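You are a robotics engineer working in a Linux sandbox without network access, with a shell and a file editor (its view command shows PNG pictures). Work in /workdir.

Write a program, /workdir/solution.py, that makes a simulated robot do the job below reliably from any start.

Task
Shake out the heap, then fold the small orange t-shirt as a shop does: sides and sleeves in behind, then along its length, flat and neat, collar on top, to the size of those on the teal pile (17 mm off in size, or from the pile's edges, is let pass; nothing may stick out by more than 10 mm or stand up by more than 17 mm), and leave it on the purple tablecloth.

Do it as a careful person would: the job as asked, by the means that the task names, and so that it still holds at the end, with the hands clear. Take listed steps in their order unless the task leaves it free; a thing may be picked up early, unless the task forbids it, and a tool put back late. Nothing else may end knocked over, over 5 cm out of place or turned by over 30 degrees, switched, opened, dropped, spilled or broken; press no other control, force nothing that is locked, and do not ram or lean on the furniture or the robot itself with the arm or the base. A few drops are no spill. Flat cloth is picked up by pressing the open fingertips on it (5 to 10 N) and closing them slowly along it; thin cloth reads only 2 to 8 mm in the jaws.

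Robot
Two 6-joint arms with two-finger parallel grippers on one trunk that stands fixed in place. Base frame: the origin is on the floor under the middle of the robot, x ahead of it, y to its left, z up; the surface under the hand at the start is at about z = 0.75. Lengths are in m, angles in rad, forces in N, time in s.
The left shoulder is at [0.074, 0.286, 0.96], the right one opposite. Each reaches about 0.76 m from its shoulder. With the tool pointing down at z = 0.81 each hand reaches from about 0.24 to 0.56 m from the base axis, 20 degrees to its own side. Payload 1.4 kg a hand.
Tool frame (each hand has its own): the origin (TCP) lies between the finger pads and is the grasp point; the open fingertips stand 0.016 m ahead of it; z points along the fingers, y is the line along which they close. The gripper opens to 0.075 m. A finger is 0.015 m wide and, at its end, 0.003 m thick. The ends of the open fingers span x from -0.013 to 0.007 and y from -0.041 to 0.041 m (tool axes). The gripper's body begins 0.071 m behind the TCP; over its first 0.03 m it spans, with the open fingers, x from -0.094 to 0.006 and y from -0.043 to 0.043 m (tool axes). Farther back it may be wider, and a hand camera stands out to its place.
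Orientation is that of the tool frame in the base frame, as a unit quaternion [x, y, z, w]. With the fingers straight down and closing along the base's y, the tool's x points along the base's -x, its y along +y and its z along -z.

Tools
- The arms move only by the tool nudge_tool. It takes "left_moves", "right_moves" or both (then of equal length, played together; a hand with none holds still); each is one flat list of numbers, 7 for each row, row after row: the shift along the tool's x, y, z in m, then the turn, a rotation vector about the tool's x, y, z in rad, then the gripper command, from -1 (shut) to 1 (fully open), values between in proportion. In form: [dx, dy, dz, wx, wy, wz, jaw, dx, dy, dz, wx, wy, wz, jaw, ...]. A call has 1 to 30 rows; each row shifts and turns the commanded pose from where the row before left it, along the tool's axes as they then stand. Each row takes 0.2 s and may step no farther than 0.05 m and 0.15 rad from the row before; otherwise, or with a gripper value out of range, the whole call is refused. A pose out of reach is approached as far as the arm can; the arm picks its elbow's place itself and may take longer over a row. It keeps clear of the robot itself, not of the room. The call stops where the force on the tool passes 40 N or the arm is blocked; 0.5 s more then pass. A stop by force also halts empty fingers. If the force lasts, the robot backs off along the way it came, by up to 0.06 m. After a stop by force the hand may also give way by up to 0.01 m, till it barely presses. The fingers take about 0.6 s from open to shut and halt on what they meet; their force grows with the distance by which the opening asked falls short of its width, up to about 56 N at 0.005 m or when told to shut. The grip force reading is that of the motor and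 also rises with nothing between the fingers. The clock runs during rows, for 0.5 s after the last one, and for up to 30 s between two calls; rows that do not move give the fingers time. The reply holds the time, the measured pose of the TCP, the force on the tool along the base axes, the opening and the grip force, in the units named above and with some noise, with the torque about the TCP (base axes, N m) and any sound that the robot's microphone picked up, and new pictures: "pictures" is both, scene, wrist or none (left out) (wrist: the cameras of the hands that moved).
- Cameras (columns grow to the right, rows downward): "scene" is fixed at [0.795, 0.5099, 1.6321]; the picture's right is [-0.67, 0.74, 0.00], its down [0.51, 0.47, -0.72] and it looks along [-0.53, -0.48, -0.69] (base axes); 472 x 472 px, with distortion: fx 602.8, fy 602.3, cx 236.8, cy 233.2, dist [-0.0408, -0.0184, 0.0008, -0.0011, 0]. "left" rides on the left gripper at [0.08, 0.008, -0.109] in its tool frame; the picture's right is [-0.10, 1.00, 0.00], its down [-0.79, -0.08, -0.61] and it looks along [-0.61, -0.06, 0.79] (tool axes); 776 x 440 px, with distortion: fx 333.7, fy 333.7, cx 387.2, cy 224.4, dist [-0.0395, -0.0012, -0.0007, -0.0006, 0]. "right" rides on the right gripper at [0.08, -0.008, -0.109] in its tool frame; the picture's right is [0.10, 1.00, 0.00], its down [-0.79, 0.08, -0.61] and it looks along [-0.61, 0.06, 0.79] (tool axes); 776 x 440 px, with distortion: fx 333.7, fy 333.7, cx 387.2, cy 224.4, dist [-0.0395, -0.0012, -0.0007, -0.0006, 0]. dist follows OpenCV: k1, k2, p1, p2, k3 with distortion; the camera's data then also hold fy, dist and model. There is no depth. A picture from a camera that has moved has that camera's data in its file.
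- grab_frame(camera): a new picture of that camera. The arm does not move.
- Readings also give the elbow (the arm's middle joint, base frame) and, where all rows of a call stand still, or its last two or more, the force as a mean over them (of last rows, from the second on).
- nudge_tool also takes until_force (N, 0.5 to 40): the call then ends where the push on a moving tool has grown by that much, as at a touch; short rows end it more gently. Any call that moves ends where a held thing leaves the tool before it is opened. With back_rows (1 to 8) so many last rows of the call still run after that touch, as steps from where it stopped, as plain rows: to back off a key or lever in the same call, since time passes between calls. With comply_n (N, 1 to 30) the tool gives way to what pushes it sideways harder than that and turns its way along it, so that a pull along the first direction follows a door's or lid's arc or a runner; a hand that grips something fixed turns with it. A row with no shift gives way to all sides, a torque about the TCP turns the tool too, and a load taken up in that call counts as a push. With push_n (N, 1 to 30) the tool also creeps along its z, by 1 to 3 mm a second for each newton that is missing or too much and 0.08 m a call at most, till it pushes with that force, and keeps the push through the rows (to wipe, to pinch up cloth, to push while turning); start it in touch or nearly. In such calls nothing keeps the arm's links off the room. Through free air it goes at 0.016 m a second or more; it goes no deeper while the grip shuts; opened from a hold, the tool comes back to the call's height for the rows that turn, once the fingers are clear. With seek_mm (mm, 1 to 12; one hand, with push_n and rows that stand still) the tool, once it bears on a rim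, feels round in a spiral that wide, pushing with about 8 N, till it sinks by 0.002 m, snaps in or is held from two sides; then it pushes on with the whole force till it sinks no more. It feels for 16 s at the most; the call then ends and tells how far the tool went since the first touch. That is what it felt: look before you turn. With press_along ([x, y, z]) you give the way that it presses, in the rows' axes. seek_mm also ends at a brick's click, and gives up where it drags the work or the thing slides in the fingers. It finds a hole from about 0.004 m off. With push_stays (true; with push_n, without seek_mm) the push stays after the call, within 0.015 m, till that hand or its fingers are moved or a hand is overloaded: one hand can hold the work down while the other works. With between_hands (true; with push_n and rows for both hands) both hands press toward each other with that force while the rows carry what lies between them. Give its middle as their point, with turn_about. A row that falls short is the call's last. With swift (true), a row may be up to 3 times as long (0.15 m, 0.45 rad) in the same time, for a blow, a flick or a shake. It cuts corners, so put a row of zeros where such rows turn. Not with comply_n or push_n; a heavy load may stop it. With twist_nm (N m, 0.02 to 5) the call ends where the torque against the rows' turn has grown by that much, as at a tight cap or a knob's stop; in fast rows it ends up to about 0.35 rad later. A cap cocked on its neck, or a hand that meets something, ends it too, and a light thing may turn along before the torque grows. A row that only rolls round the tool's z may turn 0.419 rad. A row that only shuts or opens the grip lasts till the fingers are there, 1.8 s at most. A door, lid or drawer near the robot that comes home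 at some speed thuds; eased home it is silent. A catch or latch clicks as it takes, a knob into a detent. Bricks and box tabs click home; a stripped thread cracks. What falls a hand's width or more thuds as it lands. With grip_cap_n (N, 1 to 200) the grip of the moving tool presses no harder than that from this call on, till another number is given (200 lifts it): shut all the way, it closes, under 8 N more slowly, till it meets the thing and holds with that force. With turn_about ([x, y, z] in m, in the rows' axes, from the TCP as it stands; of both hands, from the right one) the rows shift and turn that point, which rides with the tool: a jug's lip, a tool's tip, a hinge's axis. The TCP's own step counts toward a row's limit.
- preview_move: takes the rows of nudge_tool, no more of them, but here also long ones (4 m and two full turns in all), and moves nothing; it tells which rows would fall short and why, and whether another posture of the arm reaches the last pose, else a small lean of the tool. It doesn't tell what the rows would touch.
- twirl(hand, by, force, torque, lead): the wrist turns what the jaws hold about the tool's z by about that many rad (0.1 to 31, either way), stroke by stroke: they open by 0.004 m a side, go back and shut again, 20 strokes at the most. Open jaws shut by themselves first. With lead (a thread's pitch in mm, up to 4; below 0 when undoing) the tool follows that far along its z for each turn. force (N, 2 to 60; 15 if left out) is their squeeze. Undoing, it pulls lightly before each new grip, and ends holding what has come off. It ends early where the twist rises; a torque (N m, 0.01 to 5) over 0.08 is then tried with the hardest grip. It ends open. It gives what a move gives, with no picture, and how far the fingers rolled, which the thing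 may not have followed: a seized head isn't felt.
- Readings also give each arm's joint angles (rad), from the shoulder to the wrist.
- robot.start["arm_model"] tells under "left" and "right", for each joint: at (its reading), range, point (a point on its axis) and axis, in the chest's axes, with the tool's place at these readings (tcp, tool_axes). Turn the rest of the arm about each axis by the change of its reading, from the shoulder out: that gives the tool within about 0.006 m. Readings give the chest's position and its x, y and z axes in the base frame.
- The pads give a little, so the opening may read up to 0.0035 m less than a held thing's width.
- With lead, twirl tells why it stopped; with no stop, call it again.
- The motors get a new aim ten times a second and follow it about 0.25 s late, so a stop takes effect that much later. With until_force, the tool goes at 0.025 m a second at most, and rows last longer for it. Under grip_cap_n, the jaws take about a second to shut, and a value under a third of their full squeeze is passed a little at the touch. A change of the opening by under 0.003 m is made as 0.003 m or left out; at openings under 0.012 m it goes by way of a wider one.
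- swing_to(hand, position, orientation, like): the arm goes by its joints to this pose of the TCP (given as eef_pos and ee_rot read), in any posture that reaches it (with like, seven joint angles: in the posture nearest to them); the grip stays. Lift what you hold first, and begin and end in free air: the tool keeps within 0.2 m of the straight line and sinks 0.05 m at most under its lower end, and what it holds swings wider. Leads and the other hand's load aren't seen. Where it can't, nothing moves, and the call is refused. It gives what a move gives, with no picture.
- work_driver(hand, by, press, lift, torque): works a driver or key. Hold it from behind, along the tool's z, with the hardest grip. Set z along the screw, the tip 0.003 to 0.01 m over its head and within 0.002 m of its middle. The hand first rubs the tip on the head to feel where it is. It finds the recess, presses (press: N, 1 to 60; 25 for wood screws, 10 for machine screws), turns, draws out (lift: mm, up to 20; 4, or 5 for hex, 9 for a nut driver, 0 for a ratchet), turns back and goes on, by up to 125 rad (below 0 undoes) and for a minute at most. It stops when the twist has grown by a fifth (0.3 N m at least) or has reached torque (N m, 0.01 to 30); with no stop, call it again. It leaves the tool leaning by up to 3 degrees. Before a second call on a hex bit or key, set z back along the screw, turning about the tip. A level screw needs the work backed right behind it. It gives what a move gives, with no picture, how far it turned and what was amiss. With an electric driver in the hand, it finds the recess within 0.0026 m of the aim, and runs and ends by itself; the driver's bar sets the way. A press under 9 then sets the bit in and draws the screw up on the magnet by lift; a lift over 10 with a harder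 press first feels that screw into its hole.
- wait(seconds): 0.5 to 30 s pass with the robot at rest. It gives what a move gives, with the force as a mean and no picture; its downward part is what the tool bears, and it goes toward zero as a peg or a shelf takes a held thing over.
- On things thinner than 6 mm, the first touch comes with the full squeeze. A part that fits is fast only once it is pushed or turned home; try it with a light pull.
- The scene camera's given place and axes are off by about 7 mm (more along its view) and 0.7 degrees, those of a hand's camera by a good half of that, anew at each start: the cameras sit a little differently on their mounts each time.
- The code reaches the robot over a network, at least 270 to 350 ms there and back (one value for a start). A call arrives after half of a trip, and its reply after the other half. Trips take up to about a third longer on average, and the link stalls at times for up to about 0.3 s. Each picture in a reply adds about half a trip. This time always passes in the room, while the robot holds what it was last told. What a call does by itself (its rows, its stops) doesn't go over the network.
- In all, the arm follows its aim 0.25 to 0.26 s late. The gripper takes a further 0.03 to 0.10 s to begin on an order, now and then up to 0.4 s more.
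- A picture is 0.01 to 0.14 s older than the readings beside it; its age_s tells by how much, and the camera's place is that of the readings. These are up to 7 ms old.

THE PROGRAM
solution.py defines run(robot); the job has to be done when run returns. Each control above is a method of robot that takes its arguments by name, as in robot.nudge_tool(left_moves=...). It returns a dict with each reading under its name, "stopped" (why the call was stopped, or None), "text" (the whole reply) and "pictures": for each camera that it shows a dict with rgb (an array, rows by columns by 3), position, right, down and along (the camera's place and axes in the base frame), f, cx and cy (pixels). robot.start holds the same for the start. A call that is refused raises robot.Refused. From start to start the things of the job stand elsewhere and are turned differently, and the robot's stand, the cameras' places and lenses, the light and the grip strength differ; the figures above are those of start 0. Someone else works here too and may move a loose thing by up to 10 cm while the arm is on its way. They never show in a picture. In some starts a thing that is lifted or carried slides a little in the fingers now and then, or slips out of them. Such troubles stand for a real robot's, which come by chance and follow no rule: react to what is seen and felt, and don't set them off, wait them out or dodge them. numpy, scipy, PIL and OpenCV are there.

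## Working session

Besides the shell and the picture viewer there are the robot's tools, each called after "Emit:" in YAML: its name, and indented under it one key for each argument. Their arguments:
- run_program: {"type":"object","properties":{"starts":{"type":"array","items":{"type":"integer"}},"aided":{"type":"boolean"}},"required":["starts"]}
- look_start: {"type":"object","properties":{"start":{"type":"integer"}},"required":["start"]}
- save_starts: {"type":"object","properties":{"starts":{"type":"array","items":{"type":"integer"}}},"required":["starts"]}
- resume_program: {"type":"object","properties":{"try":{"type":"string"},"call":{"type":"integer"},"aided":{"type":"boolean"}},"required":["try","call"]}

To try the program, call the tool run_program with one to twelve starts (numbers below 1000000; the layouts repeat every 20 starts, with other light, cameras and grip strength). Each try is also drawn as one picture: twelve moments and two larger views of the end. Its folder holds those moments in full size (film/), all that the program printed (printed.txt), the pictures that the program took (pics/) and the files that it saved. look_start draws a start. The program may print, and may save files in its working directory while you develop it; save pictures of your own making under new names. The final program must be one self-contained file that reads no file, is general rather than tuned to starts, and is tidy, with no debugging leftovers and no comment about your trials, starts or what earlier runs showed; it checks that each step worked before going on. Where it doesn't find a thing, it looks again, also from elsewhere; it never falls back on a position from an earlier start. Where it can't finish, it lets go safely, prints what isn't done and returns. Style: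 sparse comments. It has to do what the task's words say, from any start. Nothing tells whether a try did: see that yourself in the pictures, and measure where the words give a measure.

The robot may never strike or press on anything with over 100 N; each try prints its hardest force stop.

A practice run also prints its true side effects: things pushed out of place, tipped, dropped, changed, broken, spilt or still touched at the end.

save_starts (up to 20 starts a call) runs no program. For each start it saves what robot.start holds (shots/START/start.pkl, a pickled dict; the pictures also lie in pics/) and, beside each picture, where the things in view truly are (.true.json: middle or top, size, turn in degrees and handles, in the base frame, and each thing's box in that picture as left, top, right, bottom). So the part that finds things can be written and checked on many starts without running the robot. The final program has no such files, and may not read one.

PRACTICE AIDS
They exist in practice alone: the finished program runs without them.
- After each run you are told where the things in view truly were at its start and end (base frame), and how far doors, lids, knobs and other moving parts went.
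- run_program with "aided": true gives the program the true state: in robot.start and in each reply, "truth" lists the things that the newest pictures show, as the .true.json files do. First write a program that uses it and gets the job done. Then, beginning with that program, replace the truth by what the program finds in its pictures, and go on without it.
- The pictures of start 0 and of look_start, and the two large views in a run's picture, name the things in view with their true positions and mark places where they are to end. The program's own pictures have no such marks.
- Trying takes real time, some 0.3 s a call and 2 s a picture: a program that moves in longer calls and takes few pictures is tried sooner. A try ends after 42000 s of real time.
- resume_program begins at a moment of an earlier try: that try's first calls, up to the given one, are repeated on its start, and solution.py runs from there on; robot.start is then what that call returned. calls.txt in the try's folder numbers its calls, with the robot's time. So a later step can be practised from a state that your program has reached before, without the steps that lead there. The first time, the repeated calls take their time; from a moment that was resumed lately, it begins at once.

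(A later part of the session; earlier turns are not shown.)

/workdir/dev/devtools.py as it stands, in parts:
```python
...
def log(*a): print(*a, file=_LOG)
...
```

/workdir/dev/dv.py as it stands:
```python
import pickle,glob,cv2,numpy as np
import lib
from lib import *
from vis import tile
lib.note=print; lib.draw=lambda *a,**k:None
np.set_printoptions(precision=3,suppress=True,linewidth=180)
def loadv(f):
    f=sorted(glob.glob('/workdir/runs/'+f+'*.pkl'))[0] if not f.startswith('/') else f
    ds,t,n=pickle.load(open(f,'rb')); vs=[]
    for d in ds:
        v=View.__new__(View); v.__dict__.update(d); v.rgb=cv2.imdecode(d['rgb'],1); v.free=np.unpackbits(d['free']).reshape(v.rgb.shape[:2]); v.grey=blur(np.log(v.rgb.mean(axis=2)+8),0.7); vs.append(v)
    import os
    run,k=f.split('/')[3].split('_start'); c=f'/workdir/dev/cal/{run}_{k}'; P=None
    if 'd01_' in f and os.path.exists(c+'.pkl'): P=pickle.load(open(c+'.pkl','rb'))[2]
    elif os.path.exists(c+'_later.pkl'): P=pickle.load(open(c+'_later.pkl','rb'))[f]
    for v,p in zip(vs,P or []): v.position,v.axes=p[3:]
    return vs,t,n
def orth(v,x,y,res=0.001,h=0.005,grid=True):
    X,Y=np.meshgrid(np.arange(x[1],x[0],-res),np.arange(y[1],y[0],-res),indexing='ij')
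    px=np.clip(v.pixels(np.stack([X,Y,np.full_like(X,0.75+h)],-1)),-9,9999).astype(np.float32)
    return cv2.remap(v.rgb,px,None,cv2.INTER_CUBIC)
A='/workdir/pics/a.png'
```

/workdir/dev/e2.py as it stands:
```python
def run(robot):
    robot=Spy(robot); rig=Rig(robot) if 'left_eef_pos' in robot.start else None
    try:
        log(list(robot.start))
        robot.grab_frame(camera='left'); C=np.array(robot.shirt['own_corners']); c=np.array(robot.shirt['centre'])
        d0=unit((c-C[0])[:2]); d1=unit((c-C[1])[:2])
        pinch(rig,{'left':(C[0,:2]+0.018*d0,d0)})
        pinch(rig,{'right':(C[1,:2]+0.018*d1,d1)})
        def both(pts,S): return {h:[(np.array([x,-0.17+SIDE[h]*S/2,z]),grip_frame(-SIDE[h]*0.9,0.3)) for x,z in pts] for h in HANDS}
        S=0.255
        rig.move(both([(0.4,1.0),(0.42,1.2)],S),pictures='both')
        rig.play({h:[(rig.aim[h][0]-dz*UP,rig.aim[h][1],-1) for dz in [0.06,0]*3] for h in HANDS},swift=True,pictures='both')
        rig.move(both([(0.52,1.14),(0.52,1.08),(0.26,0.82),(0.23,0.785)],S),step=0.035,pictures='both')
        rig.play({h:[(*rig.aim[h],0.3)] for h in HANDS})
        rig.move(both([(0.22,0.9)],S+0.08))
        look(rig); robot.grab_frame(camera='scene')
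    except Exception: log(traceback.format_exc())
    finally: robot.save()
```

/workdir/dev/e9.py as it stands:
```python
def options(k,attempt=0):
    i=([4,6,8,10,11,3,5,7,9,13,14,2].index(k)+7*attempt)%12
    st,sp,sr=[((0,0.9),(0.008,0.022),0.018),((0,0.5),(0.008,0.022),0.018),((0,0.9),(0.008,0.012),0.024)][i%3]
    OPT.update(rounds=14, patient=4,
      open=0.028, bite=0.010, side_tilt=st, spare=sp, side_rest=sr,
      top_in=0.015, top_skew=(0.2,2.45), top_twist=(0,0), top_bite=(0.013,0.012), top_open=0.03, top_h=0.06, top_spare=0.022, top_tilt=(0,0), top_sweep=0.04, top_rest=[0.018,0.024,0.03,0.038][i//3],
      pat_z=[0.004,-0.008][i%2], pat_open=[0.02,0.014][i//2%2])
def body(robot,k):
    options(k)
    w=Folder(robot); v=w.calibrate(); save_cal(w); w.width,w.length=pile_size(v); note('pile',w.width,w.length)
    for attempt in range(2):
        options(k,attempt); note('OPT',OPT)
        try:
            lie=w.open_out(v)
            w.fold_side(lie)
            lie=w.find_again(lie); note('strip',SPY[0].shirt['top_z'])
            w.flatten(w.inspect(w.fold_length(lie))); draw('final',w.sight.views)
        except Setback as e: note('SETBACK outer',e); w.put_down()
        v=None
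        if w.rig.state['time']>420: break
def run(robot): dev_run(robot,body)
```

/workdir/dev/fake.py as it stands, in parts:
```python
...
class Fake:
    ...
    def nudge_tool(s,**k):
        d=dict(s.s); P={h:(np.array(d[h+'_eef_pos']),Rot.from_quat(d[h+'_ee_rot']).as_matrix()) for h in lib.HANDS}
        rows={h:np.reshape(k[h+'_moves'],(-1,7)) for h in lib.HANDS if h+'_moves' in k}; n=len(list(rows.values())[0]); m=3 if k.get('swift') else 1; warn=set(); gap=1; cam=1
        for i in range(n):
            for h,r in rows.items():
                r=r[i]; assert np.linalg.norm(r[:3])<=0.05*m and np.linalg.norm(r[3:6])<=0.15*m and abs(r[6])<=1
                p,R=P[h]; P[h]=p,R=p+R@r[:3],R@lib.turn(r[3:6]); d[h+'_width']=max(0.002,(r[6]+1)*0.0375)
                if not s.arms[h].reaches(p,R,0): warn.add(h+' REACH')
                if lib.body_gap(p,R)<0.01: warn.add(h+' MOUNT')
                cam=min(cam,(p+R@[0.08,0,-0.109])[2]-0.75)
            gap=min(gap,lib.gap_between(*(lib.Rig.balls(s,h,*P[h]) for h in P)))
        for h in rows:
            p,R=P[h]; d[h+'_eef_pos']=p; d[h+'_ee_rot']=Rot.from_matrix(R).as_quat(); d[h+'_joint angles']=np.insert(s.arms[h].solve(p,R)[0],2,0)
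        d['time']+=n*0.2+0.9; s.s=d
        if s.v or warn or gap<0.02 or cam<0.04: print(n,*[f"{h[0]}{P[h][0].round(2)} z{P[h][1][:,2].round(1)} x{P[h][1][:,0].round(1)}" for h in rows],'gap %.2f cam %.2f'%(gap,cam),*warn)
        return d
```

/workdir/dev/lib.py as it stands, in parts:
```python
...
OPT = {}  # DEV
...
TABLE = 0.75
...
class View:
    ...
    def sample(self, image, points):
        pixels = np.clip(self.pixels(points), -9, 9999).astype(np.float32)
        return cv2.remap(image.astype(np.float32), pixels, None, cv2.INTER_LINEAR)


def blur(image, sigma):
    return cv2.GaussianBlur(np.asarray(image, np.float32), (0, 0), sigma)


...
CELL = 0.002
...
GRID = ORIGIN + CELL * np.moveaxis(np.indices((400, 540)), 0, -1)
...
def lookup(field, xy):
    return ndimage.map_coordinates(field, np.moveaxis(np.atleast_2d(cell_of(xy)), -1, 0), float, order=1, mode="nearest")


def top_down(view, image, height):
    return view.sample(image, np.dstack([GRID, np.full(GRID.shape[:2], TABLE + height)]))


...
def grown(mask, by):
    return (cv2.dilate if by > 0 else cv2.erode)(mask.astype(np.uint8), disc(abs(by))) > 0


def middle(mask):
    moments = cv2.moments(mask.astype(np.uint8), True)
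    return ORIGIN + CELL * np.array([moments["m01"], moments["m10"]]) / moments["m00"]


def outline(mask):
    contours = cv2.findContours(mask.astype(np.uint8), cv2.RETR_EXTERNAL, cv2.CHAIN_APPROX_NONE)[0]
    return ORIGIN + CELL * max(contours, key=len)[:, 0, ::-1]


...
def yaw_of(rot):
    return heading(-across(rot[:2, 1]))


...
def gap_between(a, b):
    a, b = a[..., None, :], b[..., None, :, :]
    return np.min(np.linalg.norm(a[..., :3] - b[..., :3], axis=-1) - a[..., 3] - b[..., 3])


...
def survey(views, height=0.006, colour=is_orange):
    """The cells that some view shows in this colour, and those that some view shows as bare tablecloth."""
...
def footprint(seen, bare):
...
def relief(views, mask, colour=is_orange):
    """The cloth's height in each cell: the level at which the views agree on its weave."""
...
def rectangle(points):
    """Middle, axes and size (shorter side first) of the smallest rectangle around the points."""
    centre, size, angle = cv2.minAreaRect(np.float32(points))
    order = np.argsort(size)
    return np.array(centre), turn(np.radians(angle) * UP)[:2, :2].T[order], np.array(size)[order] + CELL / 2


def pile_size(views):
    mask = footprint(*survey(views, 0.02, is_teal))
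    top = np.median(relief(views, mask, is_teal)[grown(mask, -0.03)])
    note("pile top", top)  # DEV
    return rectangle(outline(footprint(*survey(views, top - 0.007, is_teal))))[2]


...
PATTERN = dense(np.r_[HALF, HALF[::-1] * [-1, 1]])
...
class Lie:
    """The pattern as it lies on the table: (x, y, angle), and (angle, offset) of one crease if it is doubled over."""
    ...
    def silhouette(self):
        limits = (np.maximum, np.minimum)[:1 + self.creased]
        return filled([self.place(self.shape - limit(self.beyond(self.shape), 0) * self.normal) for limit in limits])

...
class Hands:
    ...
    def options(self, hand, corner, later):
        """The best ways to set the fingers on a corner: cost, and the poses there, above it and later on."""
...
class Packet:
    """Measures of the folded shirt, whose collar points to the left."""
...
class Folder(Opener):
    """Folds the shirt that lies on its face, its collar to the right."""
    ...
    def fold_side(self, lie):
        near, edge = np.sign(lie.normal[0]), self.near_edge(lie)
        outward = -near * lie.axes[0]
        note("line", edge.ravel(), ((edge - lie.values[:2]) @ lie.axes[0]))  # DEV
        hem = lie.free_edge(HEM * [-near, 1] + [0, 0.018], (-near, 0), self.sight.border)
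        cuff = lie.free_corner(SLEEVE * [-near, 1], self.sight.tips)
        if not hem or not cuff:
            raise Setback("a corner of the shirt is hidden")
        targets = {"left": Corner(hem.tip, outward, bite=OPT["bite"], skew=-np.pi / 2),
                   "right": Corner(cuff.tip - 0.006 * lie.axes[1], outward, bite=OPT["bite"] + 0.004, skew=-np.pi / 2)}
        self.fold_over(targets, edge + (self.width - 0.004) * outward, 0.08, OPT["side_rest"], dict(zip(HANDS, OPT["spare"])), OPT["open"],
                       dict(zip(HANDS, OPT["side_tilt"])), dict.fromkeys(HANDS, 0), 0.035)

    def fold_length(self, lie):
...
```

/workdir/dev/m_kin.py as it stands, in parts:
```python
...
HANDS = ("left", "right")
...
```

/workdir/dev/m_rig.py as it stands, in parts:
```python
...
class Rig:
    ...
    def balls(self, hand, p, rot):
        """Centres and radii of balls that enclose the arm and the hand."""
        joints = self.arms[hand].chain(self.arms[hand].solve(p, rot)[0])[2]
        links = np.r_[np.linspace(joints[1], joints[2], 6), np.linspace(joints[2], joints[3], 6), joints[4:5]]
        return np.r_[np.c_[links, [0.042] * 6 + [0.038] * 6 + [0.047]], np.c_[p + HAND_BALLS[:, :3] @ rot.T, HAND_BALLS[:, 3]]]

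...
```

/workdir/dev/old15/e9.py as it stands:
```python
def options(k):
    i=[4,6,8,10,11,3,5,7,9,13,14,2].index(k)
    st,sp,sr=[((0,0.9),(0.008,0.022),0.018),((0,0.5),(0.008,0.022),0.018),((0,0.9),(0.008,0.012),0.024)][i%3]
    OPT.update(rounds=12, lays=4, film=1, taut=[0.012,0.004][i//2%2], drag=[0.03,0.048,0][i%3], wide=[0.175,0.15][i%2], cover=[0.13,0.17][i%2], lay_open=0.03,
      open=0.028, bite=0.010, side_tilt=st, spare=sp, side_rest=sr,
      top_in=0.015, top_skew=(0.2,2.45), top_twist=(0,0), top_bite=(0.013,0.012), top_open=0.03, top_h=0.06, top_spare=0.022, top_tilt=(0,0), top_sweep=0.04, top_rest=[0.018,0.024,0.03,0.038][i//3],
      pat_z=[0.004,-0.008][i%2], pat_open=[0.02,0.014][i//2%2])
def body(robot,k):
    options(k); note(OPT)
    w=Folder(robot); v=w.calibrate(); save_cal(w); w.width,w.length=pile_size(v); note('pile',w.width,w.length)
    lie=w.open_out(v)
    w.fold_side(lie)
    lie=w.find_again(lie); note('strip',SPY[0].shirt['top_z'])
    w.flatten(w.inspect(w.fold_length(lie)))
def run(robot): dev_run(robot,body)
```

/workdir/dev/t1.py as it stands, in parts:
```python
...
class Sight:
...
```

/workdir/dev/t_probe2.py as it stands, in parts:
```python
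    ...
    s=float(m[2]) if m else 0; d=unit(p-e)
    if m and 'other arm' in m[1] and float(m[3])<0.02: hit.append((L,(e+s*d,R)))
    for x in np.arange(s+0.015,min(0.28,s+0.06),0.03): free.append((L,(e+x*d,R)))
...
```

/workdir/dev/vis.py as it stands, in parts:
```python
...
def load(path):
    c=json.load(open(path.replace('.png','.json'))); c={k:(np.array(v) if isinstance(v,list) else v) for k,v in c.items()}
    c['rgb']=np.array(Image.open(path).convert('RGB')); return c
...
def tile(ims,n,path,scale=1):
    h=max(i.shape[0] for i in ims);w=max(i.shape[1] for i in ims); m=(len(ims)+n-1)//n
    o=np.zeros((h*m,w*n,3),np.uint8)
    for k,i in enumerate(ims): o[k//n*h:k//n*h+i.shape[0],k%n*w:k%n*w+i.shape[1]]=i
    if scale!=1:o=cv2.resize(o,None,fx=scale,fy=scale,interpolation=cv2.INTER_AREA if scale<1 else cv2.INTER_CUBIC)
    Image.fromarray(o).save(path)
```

View /workdir/pics/a.png

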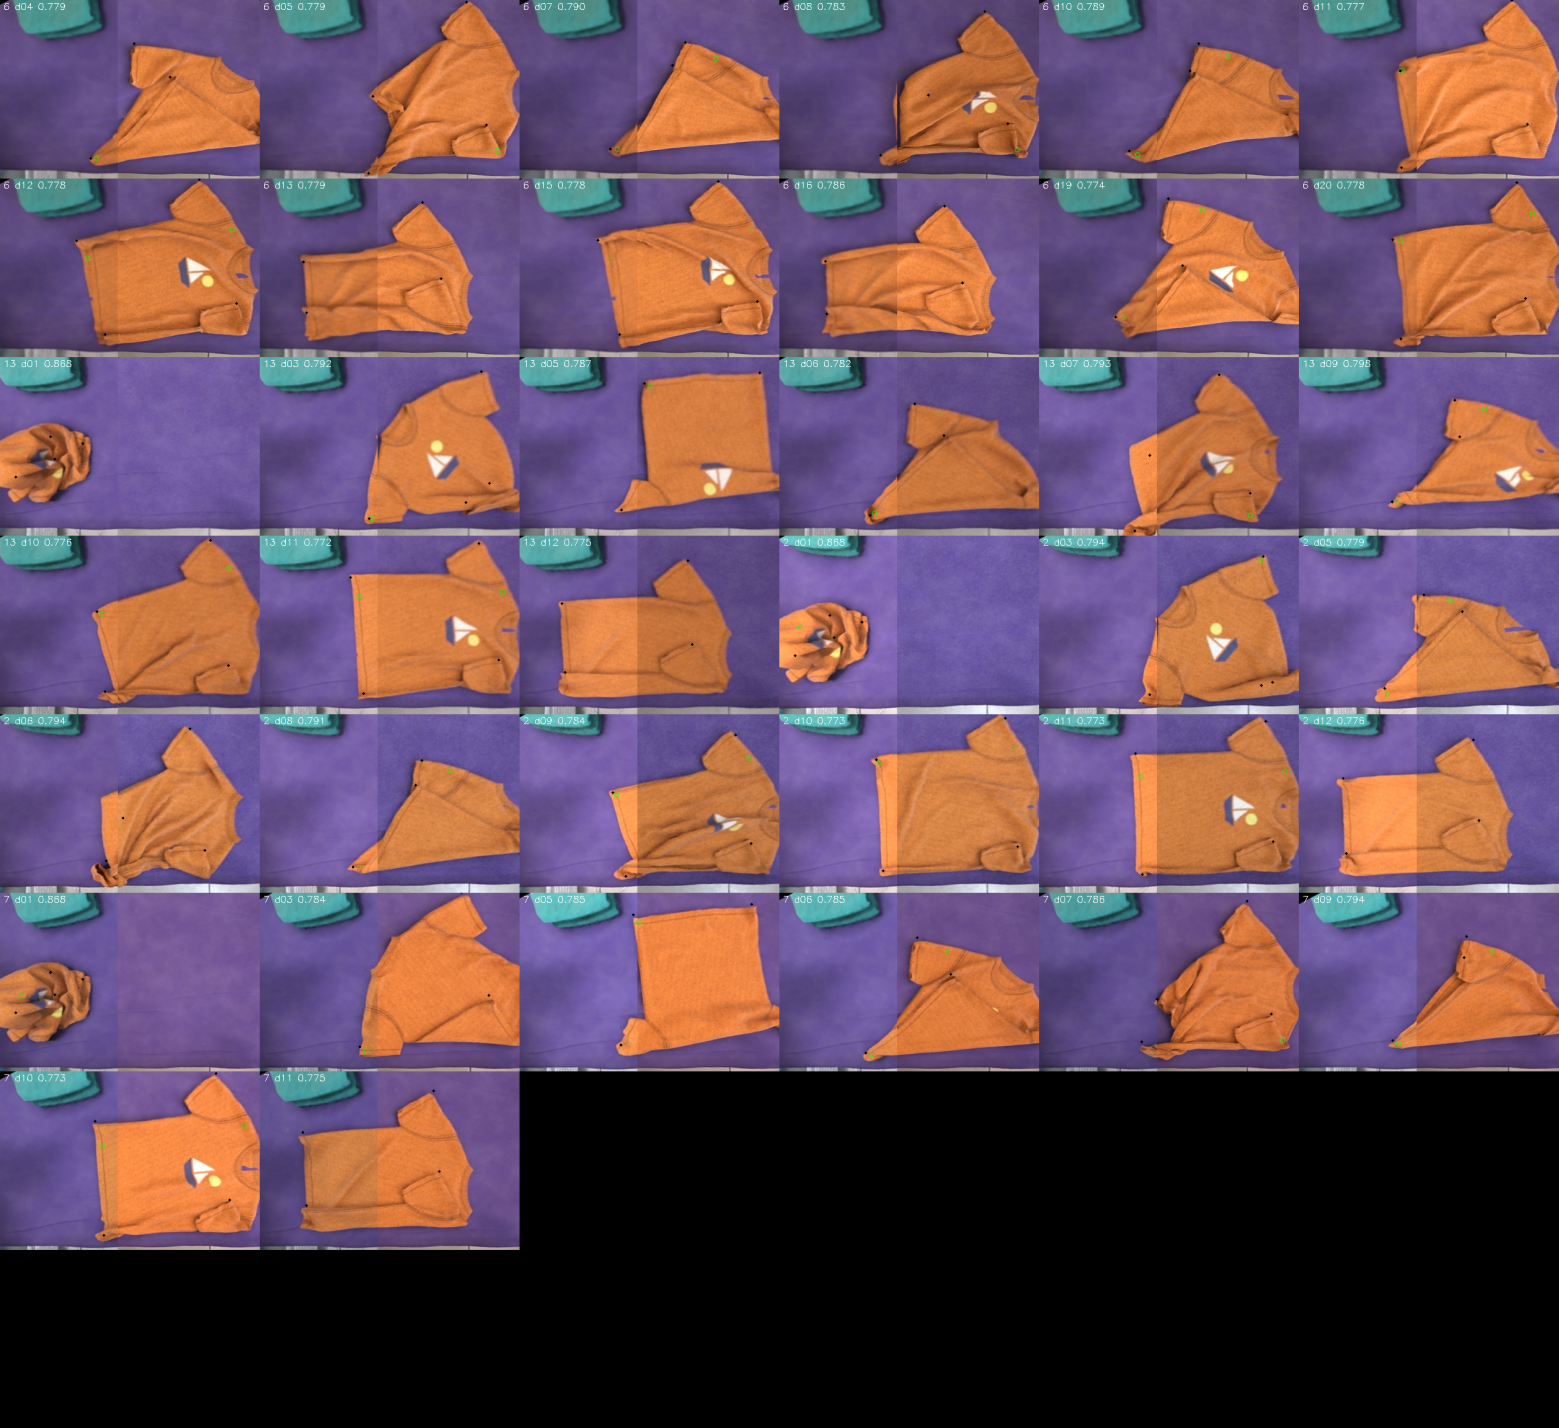

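```bash
cd /workdir/dev; grep -l "meet the other arm" ../runs/*/log.txt; cat > t_r4.py <<'E'
from dv import *
from fake import *
import subprocess
w=Folder(Fake(0,False)); rig=w.rig
def G(s):
    B=[rig.balls(h,np.array(s[h+'_eef_pos']),Rot.from_quat(s[h+'_ee_rot']).as_matrix()) for h in HANDS]
    D=np.linalg.norm(B[0][:,None,:3]-B[1][None,:,:3],axis=2)-B[0][:,None,3]-B[1][None,:,3]
    return round(D.min(),3),tuple(map(int,np.unravel_index(D.argmin(),D.shape)))
for f in subprocess.getoutput('grep -l "meet the other arm" ../runs/*/log.txt').split():
    for n,name,k,tag,r in pickle.load(open(f.replace('log.txt','rec.pkl'),'rb')):
        if 'other arm' in r['text']: print(f,n,G(r),r['left_eef_pos'],r['right_eef_pos'])
for f in sorted(glob.glob('../runs/01[346]*/rec.pkl')):
    print(f.split('/')[2],min(G(r) for n,name,k,tag,r in pickle.load(open(f,'rb')) if 'left_eef_pos' in r),end='; ')
E
python3 t_r4.py
```

```text
../runs/013_start0/log.txt
../runs/013_start10/log.txt
../runs/013_start18/log.txt
../runs/013_start0/log.txt 118 (np.float64(0.008), (12, 3)) [0.2461, -0.2873, 0.8549] [0.4214, -0.2794, 0.8636]
../runs/013_start10/log.txt 118 (np.float64(0.006), (12, 3)) [0.2248, -0.2805, 0.8598] [0.3952, -0.2715, 0.8705]
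../runs/013_start18/log.txt 140 (np.float64(0.012), (12, 3)) [0.2435, -0.2774, 0.8576] [0.4107, -0.271, 0.8609]
013_start0 (np.float64(0.008), (12, 3)); 013_start1 (np.float64(0.041), (12, 26)); 013_start10 (np.float64(0.006), (12, 3)); 013_start11 (np.float64(0.046), (12, 9)); 013_start12 (np.float64(0.026), (12, 3)); 013_start17 (np.float64(0.044), (12, 3)); 013_start18 (np.float64(0.012), (12, 3)); 013_start19 (np.float64(0.083), (12, 19)); 013_start2 (np.float64(0.228), (23, 16)); 013_start4 (np.float64(0.045), (12, 2)); 013_start6 (np.float64(0.016), (12, 3)); 013_start8 (np.float64(0.036), (12, 26)); 014_start10 (np.float64(0.087), (23, 12)); 014_start11 (np.float64(0.033), (12, 18)); 014_start13 (np.float64(0.032), (12, 18)); 014_start14 (np.float64(0.026), (16, 19)); 014_start2 (np.float64(0.008), (16, 19)); 014_start3 (np.float64(0.043), (12, 18)); 014_start4 (np.float64(0.096), (23, 12)); 014_start5 (np.float64(0.074), (12, 19)); 014_start6 (np.float64(0.012), (16, 26)); 014_start7 (np.float64(0.019), (12, 18)); 014_start8 (np.float64(0.026), (16, 26)); 014_start9 (np.float64(0.08), (25, 12)); 016_start10 (np.float64(0.02), (12, 18)); 016_start11 (np.float64(0.012), (12, 18)); 016_start13 (np.float64(0.015), (12, 18)); 016_start14 (np.float64(0.032), (12, 18)); 016_start2 (np.float64(0.029), (12, 18)); 016_start3 (np.float64(0.014), (12, 18)); 016_start4 (np.float64(0.048), (12, 18)); 016_start5 (np.float64(0.032), (12, 18)); 016_start6 (np.float64(0.072), (12, 8)); 016_start7 (np.float64(0.02), (12, 18)); 016_start8 (np.float64(0.017), (12, 18)); 016_start9 (np.float64(0.029), (12, 3)); 
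```

```bash
cd /workdir/dev; cat > t_r5.py <<'E'
from fake import *
from lib import *
import sys
exec(open('e9.py').read()); options(2)
w=Folder(Fake(0,False)); w.width,w.length=0.176,0.226; rig=w.rig
class Done(Exception): pass
def take(targets,later,**k):
    op={h:w.options(h,c,later) for h,c in targets.items()}
    if not all(op.values()): raise Done('none')
    nm=lambda o:f'{np.degrees(yaw_of(o[1][0][1])):.0f}/{np.degrees(np.arcsin(-o[1][0][1][2,0])):.0f}>{np.degrees(np.arccos(-o[1][-3][1][2,2])):.0f}'
    B={h:[np.array([rig.balls(h,*p) for p in o[1]]) for o in op[h]] for h in HANDS}
    g=[(gap_between(a,b),op['left'][i],op['right'][j]) for i,a in enumerate(B['left']) for j,b in enumerate(B['right'])]
    x=min(g,key=lambda x:x[1][0]+x[2][0]+25*max(0,0.035-x[0]))
    raise Done(f'{x[0]:.3f} {nm(x[1])} {nm(x[2])}')
w.take=take
for x,y in ((0.235,-0.27),(0.245,-0.27)):
  lie=Lie(np.c_[np.clip(PATTERN[:,0],-0.088,0.088),PATTERN[:,1]],[x+0.088,y,np.pi])
  class S: mask=lie.silhouette(); border=outline(mask); room=np.ones(mask.shape)
  w.sight=S
  for tl in (-0.3,0,0.2):
    o=f'{x} {y} {tl}'
    for tr in (-0.3,0,0.3,0.6):
        OPT['top_twist']=(tl,tr)
        try: w.fold_length(lie)
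        except Done as e: o+=f' | {e}'
    print(o)
E
timeout 550 python3 t_r5.py; grep -h -A3 "^edges" ../runs/016_start*/log.txt | grep "hover right" | cut -c1-100
```

```text
0.235 -0.27 -0.3 | 0.015 -79/38>38 50/-10>15 | 0.016 -79/38>38 40/-10>16 | 0.015 -79/38>38 50/27>27 | 0.022 -79/38>38 50/27>27
0.235 -0.27 0 | 0.021 -79/38>38 60/10>16 | 0.022 -79/38>38 50/-0>16 | 0.025 -79/38>38 60/20>20 | 0.027 -79/38>38 60/20>20
0.235 -0.27 0.2 | 0.017 -89/38>38 60/10>16 | 0.021 -89/38>38 50/-0>16 | 0.019 -89/38>38 40/10>16 | 0.025 -79/38>31 50/27>27
0.245 -0.27 -0.3 | 0.009 -69/33>33 60/-0>16 | 0.012 -69/33>33 40/-0>16 | 0.013 -69/33>33 50/27>27 | 0.016 -69/33>33 60/20>20
0.245 -0.27 0 | 0.020 -79/38>38 60/10>16 | 0.020 -79/38>38 50/10>16 | 0.025 -79/38>38 60/20>20 | 0.027 -79/38>38 60/20>20
0.245 -0.27 0.2 | 0.023 -79/38>38 60/10>16 | 0.026 -79/38>38 50/-0>16 | 0.027 -79/38>38 60/20>20 | 0.030 -79/38>38 60/20>20
```

```bash
cd /workdir/dev; cat > t_p3.py <<'E'
from dv import *
lib.note=lambda *a:None
ims=[]; D={}
for k in (2,3,6,8,9,10):
    vs,t,n=loadv(sorted(glob.glob(f'/workdir/runs/016_start{k}/d01_look.pkl'))[0])
    mask=footprint(*survey(vs,0.02,is_teal)); H=relief(vs,mask,is_teal); c=middle(mask); top=np.median(H[grown(mask,-0.03)])
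    r=0.001; xx,yy=np.meshgrid(np.arange(0.14,-0.14,-r)+c[0],np.arange(0.16,-0.16,-r)+c[1],indexing='ij'); xy=np.dstack([xx,yy]); h=lookup(blur(H,1),xy)
    v=min(vs,key=lambda v:np.linalg.norm(v.position[:2]-c))
    print(k,len(vs),c,top,v.position,pile_size(vs))
    hm=cv2.applyColorMap(np.clip(h/0.05*255,0,255).astype(np.uint8),cv2.COLORMAP_TURBO)[...,::-1]
    im=v.sample(v.rgb,np.dstack([xy,TABLE+top+0*h])).astype(np.uint8)
    ims.append(np.concatenate([im,hm],1))
tile(ims,2,A,1)
E
python3 t_p3.py
```

```text
2 14 [0.703 0.141] 0.036000000000000004 [0.442 0.138 1.045] [0.182 0.24 ]
3 14 [0.704 0.121] 0.036000000000000004 [0.443 0.131 1.045] [0.185 0.232]
6 14 [0.66  0.108] 0.036000000000000004 [0.437 0.142 1.047] [0.182 0.233]
8 14 [0.721 0.125] 0.036000000000000004 [0.44  0.129 1.048] [0.184 0.238]
9 14 [0.659 0.135] 0.036000000000000004 [0.445 0.157 1.049] [0.184 0.228]
10 14 [0.654 0.109] 0.036000000000000004 [0.43  0.141 1.046] [0.185 0.226]
```

View /workdir/pics/a.png

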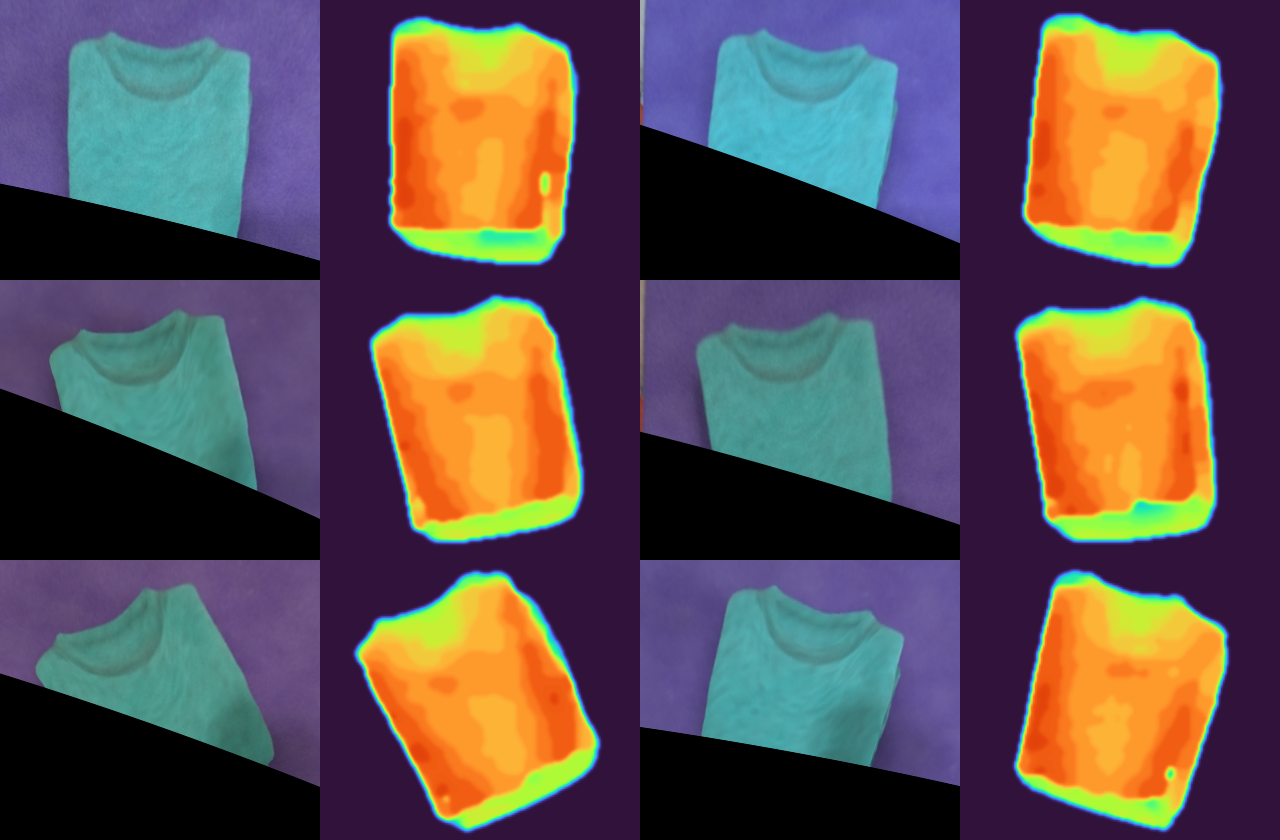

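```bash
cd /workdir/dev; cat > t_p4.py <<'E'
from dv import *
import json
ims=[]
for k in (2,10):
    vs,t,n=loadv(sorted(glob.glob(f'/workdir/runs/016_start{k}/d01_look.pkl'))[0])
    T=[x for x in json.load(open(f'/workdir/shots/{k}/pics/000_scene.true.json')) if 'teal' in x['name']] if isinstance(json.load(open(f'/workdir/shots/{k}/pics/000_scene.true.json')),list) else json.load(open(f'/workdir/shots/{k}/pics/000_scene.true.json'))
    print(str(T)[:600])
    mask=footprint(*survey(vs,0.02,is_teal)); c=middle(mask)
    sc=[(top_down(v,v.free,0.03)[mask]>0.5).mean() for v in vs]; print(np.array(sc))
    for i in np.argsort(sc)[::-1][:3]:
        print(i,vs[i].position); ims.append(orth(vs[i],(c[0]-0.16,c[0]+0.14),(c[1]-0.15,c[1]+0.15),0.0007,0.03))
tile(ims,3,A,1)
E
python3 t_p4.py
```

```text
{'time_s': 0.0, 'things': [{'name': 'purple tablecloth', 'top': [0.48, -0.14, 0.75], 'size': [0.91, 0.55], 'yaw': -90.0}, {'name': 'small orange t-shirt', 'centre': [0.365, 0.132, 0.784], 'corners': [[0.468, 0.112, 0.762], [0.327, 0.242, 0.758], [0.272, 0.195, 0.779], [0.343, 0.043, 0.757]], 'top_z': 0.868, 'own_corners': [[0.435, 0.139, 0.752], [0.377, 0.129, 0.751], [0.331, 0.229, 0.751], [0.417, 0.056, 0.751]], 'lies_open': 0.2, 'neck': [0.277, 0.154, 0.752], 'box': [211, 181, 304, 258]}, {'name': 'folded teal t-shirt', 'centre': [0.711, 0.134, 0.781], 'size': [0.189, 0.229, 0.021], 'yaw': 
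[0.    0.336 0.468 1.    0.828 1.    1.    0.085 0.376 0.    0.    0.955 0.525 0.191]
5 [ 0.435 -0.24   1.069]
6 [0.448 0.271 1.087]
3 [ 0.314 -0.416  1.248]
{'time_s': 0.0, 'things': [{'name': 'purple tablecloth', 'top': [0.48, -0.14, 0.75], 'size': [0.91, 0.55], 'yaw': -90.0}, {'name': 'small orange t-shirt', 'centre': [0.375, 0.148, 0.784], 'corners': [[0.468, 0.085, 0.779], [0.397, 0.237, 0.757], [0.272, 0.168, 0.762], [0.413, 0.038, 0.758]], 'top_z': 0.868, 'own_corners': [[0.305, 0.14, 0.752], [0.363, 0.151, 0.751], [0.409, 0.051, 0.751], [0.323, 0.224, 0.751]], 'lies_open': 0.19, 'neck': [0.463, 0.126, 0.752], 'box': [311, 210, 391, 296]}, {'name': 'folded teal t-shirt', 'centre': [0.661, 0.094, 0.781], 'size': [0.189, 0.229, 0.021], 'yaw': 
[0.061 0.941 0.75  1.    0.725 1.    0.941 0.216 0.103 0.    0.    1.    0.843 0.597]
3 [ 0.335 -0.408  1.243]
5 [ 0.453 -0.242  1.061]
11 [ 0.302 -0.215  1.08 ]
```

View /workdir/pics/a.png

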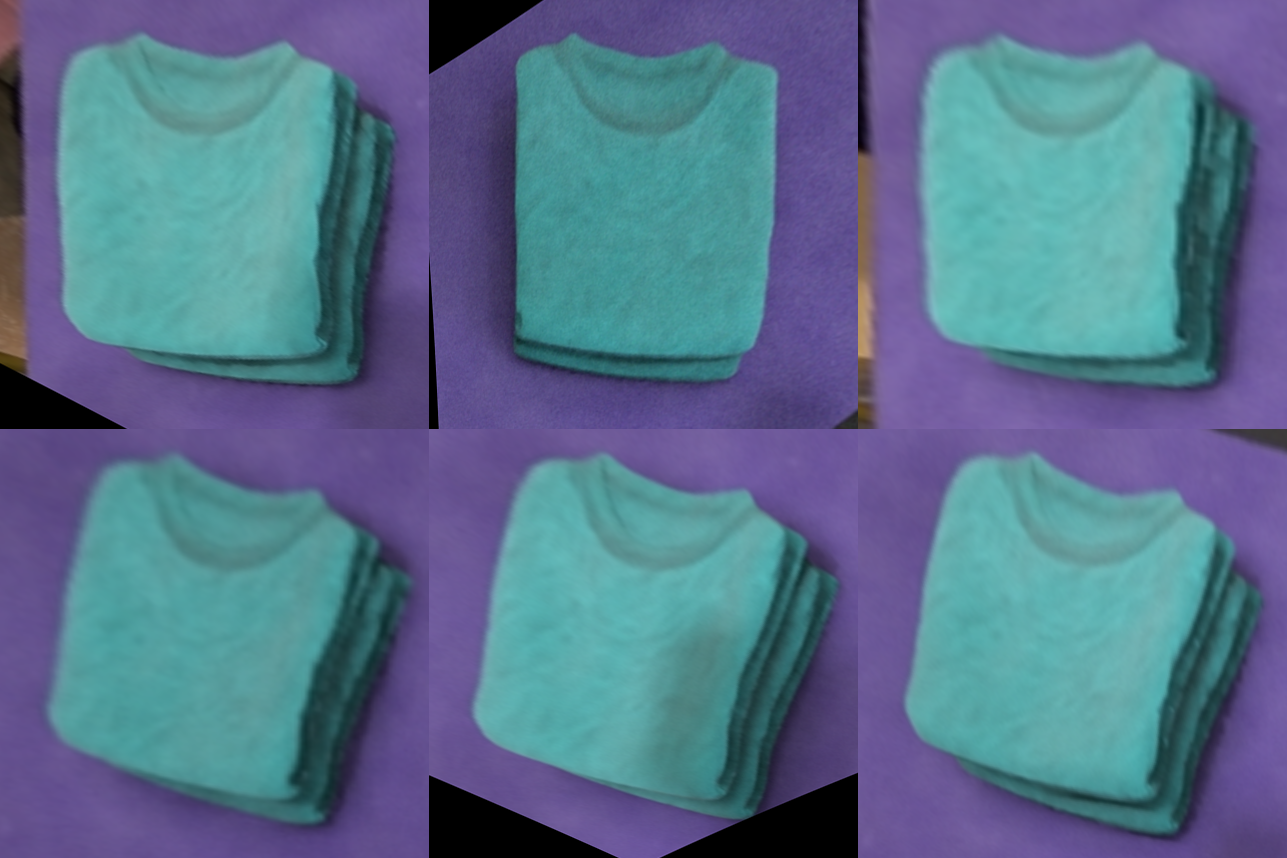

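```bash
cd /workdir/dev; cat > t_p5.py <<'E'
from dv import *
R=[]
for f in sorted(glob.glob('/workdir/runs/01[56]_start*/d01_look.pkl')):
    vs,t,n=loadv(f)
    up=footprint(*survey(vs,0.029,is_teal)); c,ax,sz=rectangle(outline(up)); r=[*sz]
    for h in (0.008,0.012,0.016):
        lo=footprint(*survey(vs,h,is_teal)); r.append(np.ptp(outline(up&lo)@ax[1])+CELL/2)
    r.append((up&lo).sum()*CELL**2/np.prod(rectangle(outline(up&lo))[2]))
    R.append(r)
R=np.array(R); print(R.min(0),R.mean(0),R.max(0),R.std(0)*1000)
for f in sorted(glob.glob('/workdir/runs/016_start*/d*_final.pkl'),key=lambda s:int(s.split('start')[1].split('/')[0])):
    vs,t,n=loadv(f); S=Sight(vs); P=Packet(S)
    u,v=((S.border-P.centre)@P.axes.T).T
    gaps=[np.min((P.size[0]/2-a*u)+(P.size[1]/2-b*v))/2**.5 for b in (1,-1) for a in (-1,1)]
    tc=(np.array(t['corners']+[t['neck']])[:,:2]-P.centre)@P.axes.T
    sd=[cv2.pointPolygonTest(np.float32(np.c_[u,v])*1000,tuple(p*1000),True) for p in tc]
    print(f.split('start')[1][:2],P.size,'fill %.3f'%(S.mask.sum()*CELL**2/np.prod(P.size)),np.array(gaps),'truth inside mm',np.round(sd,1),[rectangle(outline(footprint(*survey(vs,h))))[2] for h in (0.012,)])
E
python3 t_p5.py
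```

```text
[0.181 0.224 0.224 0.224 0.224 0.891] [0.184 0.232 0.228 0.229 0.23  0.903] [0.187 0.241 0.233 0.235 0.235 0.914] [1.699 4.311 2.012 2.445 2.751 6.492]
2/ [0.197 0.251] fill 0.903 [0.028 0.022 0.015 0.008] truth inside mm [-7.1 -4.   3.2 -3.5  1. ] [array([0.195, 0.253])]
3/ [0.211 0.239] fill 0.857 [0.029 0.037 0.012 0.015] truth inside mm [ 3.5 -4.  -9.2 -2.  -9. ] [array([0.207, 0.231])]
4/ [0.215 0.245] fill 0.844 [0.03  0.05  0.014 0.015] truth inside mm [  3.5  -2.1 -13.   -9.    7.3] [array([0.213, 0.241])]
5/ [0.206 0.236] fill 0.885 [0.026 0.039 0.015 0.009] truth inside mm [-11.3  -2.8   1.   -6.    2. ] [array([0.205, 0.24 ])]
7/ [0.199 0.243] fill 0.905 [0.022 0.02  0.009 0.023] truth inside mm [-14.8  -8.1   5.    4.   -0.7] [array([0.197, 0.236])]
8/ [0.199 0.237] fill 0.886 [0.026 0.03  0.011 0.021] truth inside mm [  6.4  -4.5 -13.3  -9.2  -6. ] [array([0.197, 0.233])]
9/ [0.199 0.242] fill 0.892 [0.032 0.028 0.014 0.009] truth inside mm [-6.   0.7  3.  -9.2  2. ] [array([0.197, 0.244])]
10 [0.197 0.231] fill 0.874 [0.022 0.036 0.012 0.013] truth inside mm [-11.4  -4.5   5.   -7.2   7.2] [array([0.195, 0.225])]
11 [0.206 0.224] fill 0.874 [0.031 0.036 0.01  0.01 ] truth inside mm [ -9.  -10.6  -2.8   5.   -8. ] [array([0.206, 0.223])]
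13 [0.196 0.239] fill 0.896 [0.028 0.026 0.008 0.011] truth inside mm [-5.7 -2.1 -0.  -3.2 -4. ] [array([0.194, 0.232])]
14 [0.213 0.241] fill 0.880 [0.029 0.042 0.015 0.008] truth inside mm [-14.9  14.   -0.  -19.1   8. ] [array([0.213, 0.235])]
```

```bash
cd /workdir/dev; cat > v6.py <<'E'
from dv import *
import sys
ims=[]
for f in sorted(glob.glob(f'/workdir/runs/{sys.argv[1]}_start*/d*_final.pkl'),key=lambda s:(int(s.split('start')[1].split('/')[0]),s)):
    vs,t,n=loadv(f); S=Sight(vs); r=0.0009
    im=orth(vs[4],(0.19,0.48),(-0.07,0.25),r,0.01).copy(); px=lambda p:(int(round((0.25-p[1])/r)),int(round((0.48-p[0])/r)))
    cv2.polylines(im,[np.array([px(p) for p in S.border])],True,(255,255,255))
    cv2.polylines(im,[np.array([px(p) for p in t['corners']])],True,(0,255,0))
    for p in t['own_corners']: cv2.circle(im,px(p),3,(0,0,0),-1)
    cv2.circle(im,px(t['neck']),3,(0,255,255),-1); cv2.putText(im,f.split('start')[1][:6],(5,15),0,0.5,(255,255,255)); ims.append(im)
    print(f.split('start')[1][:2],[c[2] for c in t['corners']],end=' ')
tile(ims,4,A,1)
E
python3 v6.py 016
```

```text
2/ [0.759, 0.762, 0.754, 0.772] 3/ [0.754, 0.758, 0.751, 0.756] 4/ [0.766, 0.759, 0.77, 0.76] 5/ [0.764, 0.771, 0.762, 0.76] 7/ [0.771, 0.752, 0.759, 0.759] 8/ [0.776, 0.771, 0.757, 0.761] 9/ [0.767, 0.752, 0.751, 0.77] 10 [0.772, 0.761, 0.758, 0.763] 11 [0.757, 0.752, 0.761, 0.759] 13 [0.762, 0.767, 0.759, 0.764] 14 [0.771, 0.751, 0.762, 0.761] 
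```

View /workdir/pics/a.png

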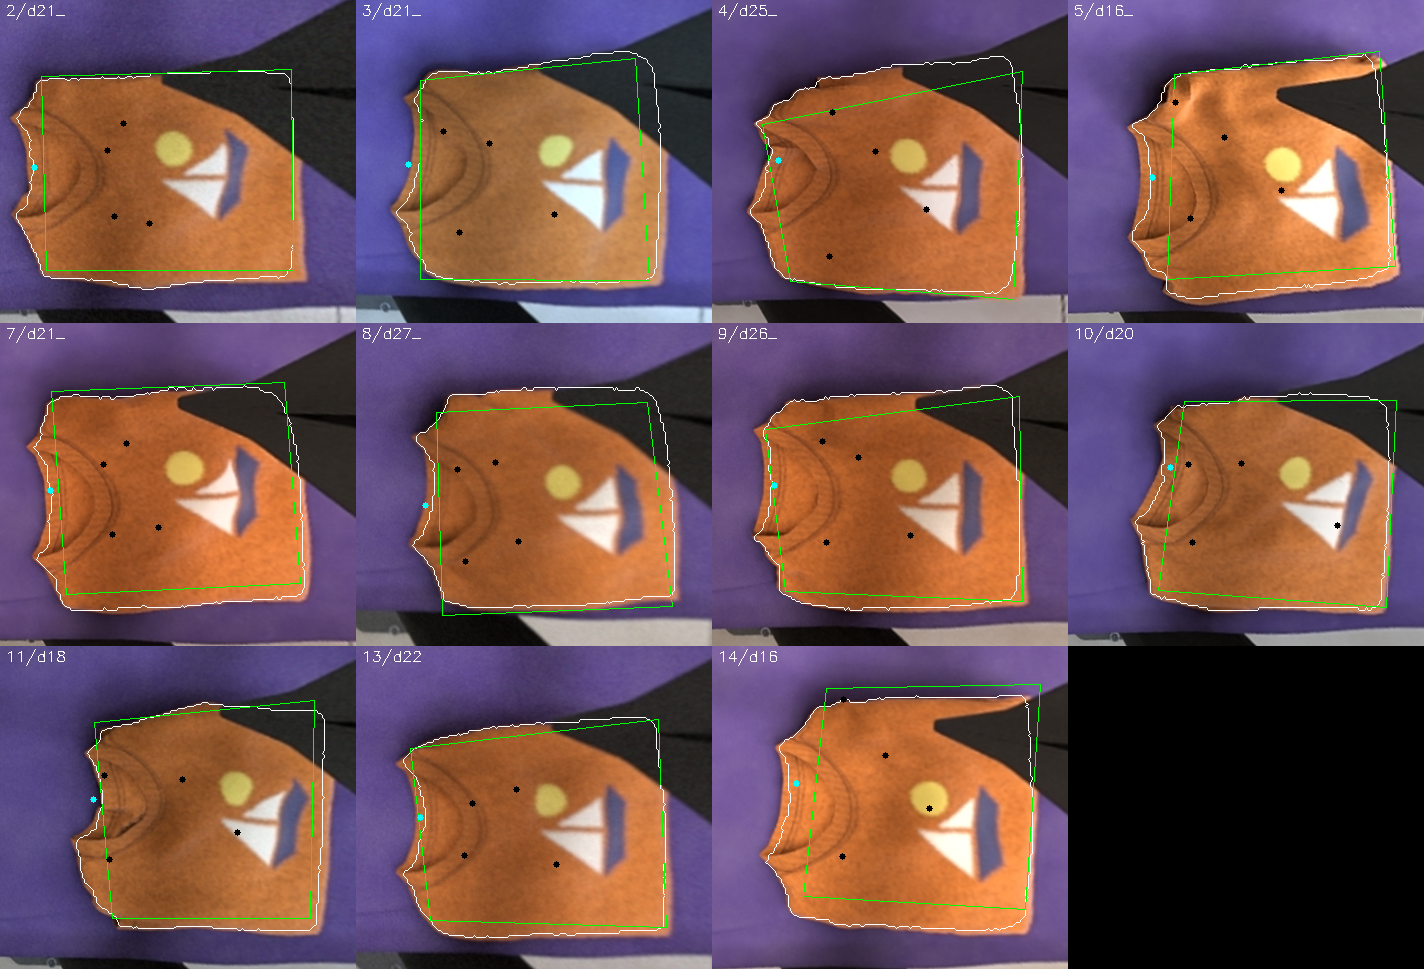

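```bash
cd /workdir/dev; cat > t_h.py <<'E'
from dv import *
import sys,re
ims=[]
for f in sorted(glob.glob(f'/workdir/runs/{sys.argv[1]}_start*/d*_fold.pkl'),key=lambda s:(int(s.split('start')[1].split('/')[0]),s)):
    d,name=f.rsplit('/',1); prev=[g for g in sorted(glob.glob(d+'/d*_laid.pkl')) if g<f][-1]
    v0,t0,_=loadv(prev); vs,t,_=loadv(f); txt=open(d+'/log.txt').read().split('-> '+name[:-4])[0]
    o=eval(re.findall(r'^OPT (.*)',txt,re.M)[-1]); hv=re.findall(r'hover right.*(yaw.*)',txt)[-1]
    a,b=np.array(t0['own_corners']),np.array(t['own_corners']); i=2+a[2:,0].argmax(); j=a[:2,0].argmax()
    S=Sight(vs); H=relief(vs,S.mask); hump=H[(GRID[...,0]>0.38)&(GRID[...,1]<-0.2)].max()
    print(d.split('start')[1],o['spare'],o['side_tilt'],hv,'hump %.3f'%hump,'tip from neck',(a[i]-t0['neck'])[:2],(b[i]-t['neck'])[:2],'hem',(a[j]-t0['neck'])[:2],(b[j]-t['neck'])[:2])
    im=np.concatenate([orth(v0[5],(0.33,0.6),(-0.3,-0.04),0.0011,0.008),orth(vs[5],(0.22,0.46),(-0.3,-0.04),0.0011,0.015)]); cv2.putText(im,d.split('start')[1]+' %.3f'%hump,(5,15),0,0.5,(255,255,255)); ims.append(im)
tile(ims,7,A,1)
E
python3 t_h.py 016
```

```text
2 (0.008, 0.012) (0, 0.9) yaw -89 out 1 lean -20 hump 0.024 tip from neck [0.243 0.092] [-0.059  0.094] hem [0.145 0.427] [0.002 0.417]
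3 (0.008, 0.012) (0, 0.9) yaw 81 out 1 lean 20 hump 0.022 tip from neck [0.231 0.112] [-0.055  0.101] hem [0.114 0.421] [0.012 0.409]
4 (0.008, 0.022) (0, 0.9) yaw 71 out 1 lean 20 hump 0.036 tip from neck [0.23  0.113] [-0.045  0.121] hem [0.111 0.417] [0.044 0.415]
5 (0.008, 0.022) (0, 0.9) yaw -86 out 4 lean -20 hump 0.022 tip from neck [0.231 0.104] [-0.023  0.097] hem [0.112 0.427] [0.039 0.422]
7 (0.008, 0.022) (0, 0.5) yaw -89 out 1 lean -20 hump 0.026 tip from neck [0.245 0.088] [-0.049  0.082] hem [0.138 0.426] [-0.004  0.412]
8 (0.008, 0.012) (0, 0.9) yaw 79 out -1 lean 20 hump 0.028 tip from neck [0.232 0.107] [-0.064  0.094] hem [0.133 0.422] [0.001 0.408]
8 (0.008, 0.022) (0, 0.9) yaw -90 out 0 lean -10 hump 0.026 tip from neck [0.232 0.092] [-0.035  0.088] hem [0.127 0.423] [0.015 0.416]
9 (0.008, 0.012) (0, 0.9) yaw 82 out 2 lean 20 hump 0.032 tip from neck [0.231 0.094] [-0.053  0.109] hem [0.116 0.406] [0.069 0.406]
9 (0.008, 0.022) (0, 0.9) yaw 82 out 2 lean 20 hump 0.034 tip from neck [0.238 0.1  ] [-0.05   0.109] hem [0.132 0.419] [0.048 0.418]
10 (0.008, 0.022) (0, 0.9) yaw 80 out 0 lean 20 hump 0.032 tip from neck [0.233 0.098] [-0.054  0.099] hem [0.149 0.422] [0.026 0.418]
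11 (0.008, 0.022) (0, 0.5) yaw -88 out 2 lean -20 hump 0.034 tip from neck [0.23  0.108] [-0.056  0.102] hem [0.115 0.428] [0.003 0.413]
13 (0.008, 0.022) (0, 0.9) yaw 72 out 2 lean 20 hump 0.024 tip from neck [0.237 0.101] [-0.054  0.101] hem [0.126 0.425] [-0.003  0.405]
14 (0.008, 0.022) (0, 0.5) yaw -88 out 2 lean -20 hump 0.030 tip from neck [0.229 0.11 ] [-0.02   0.116] hem [0.113 0.412] [0.08  0.411]
```

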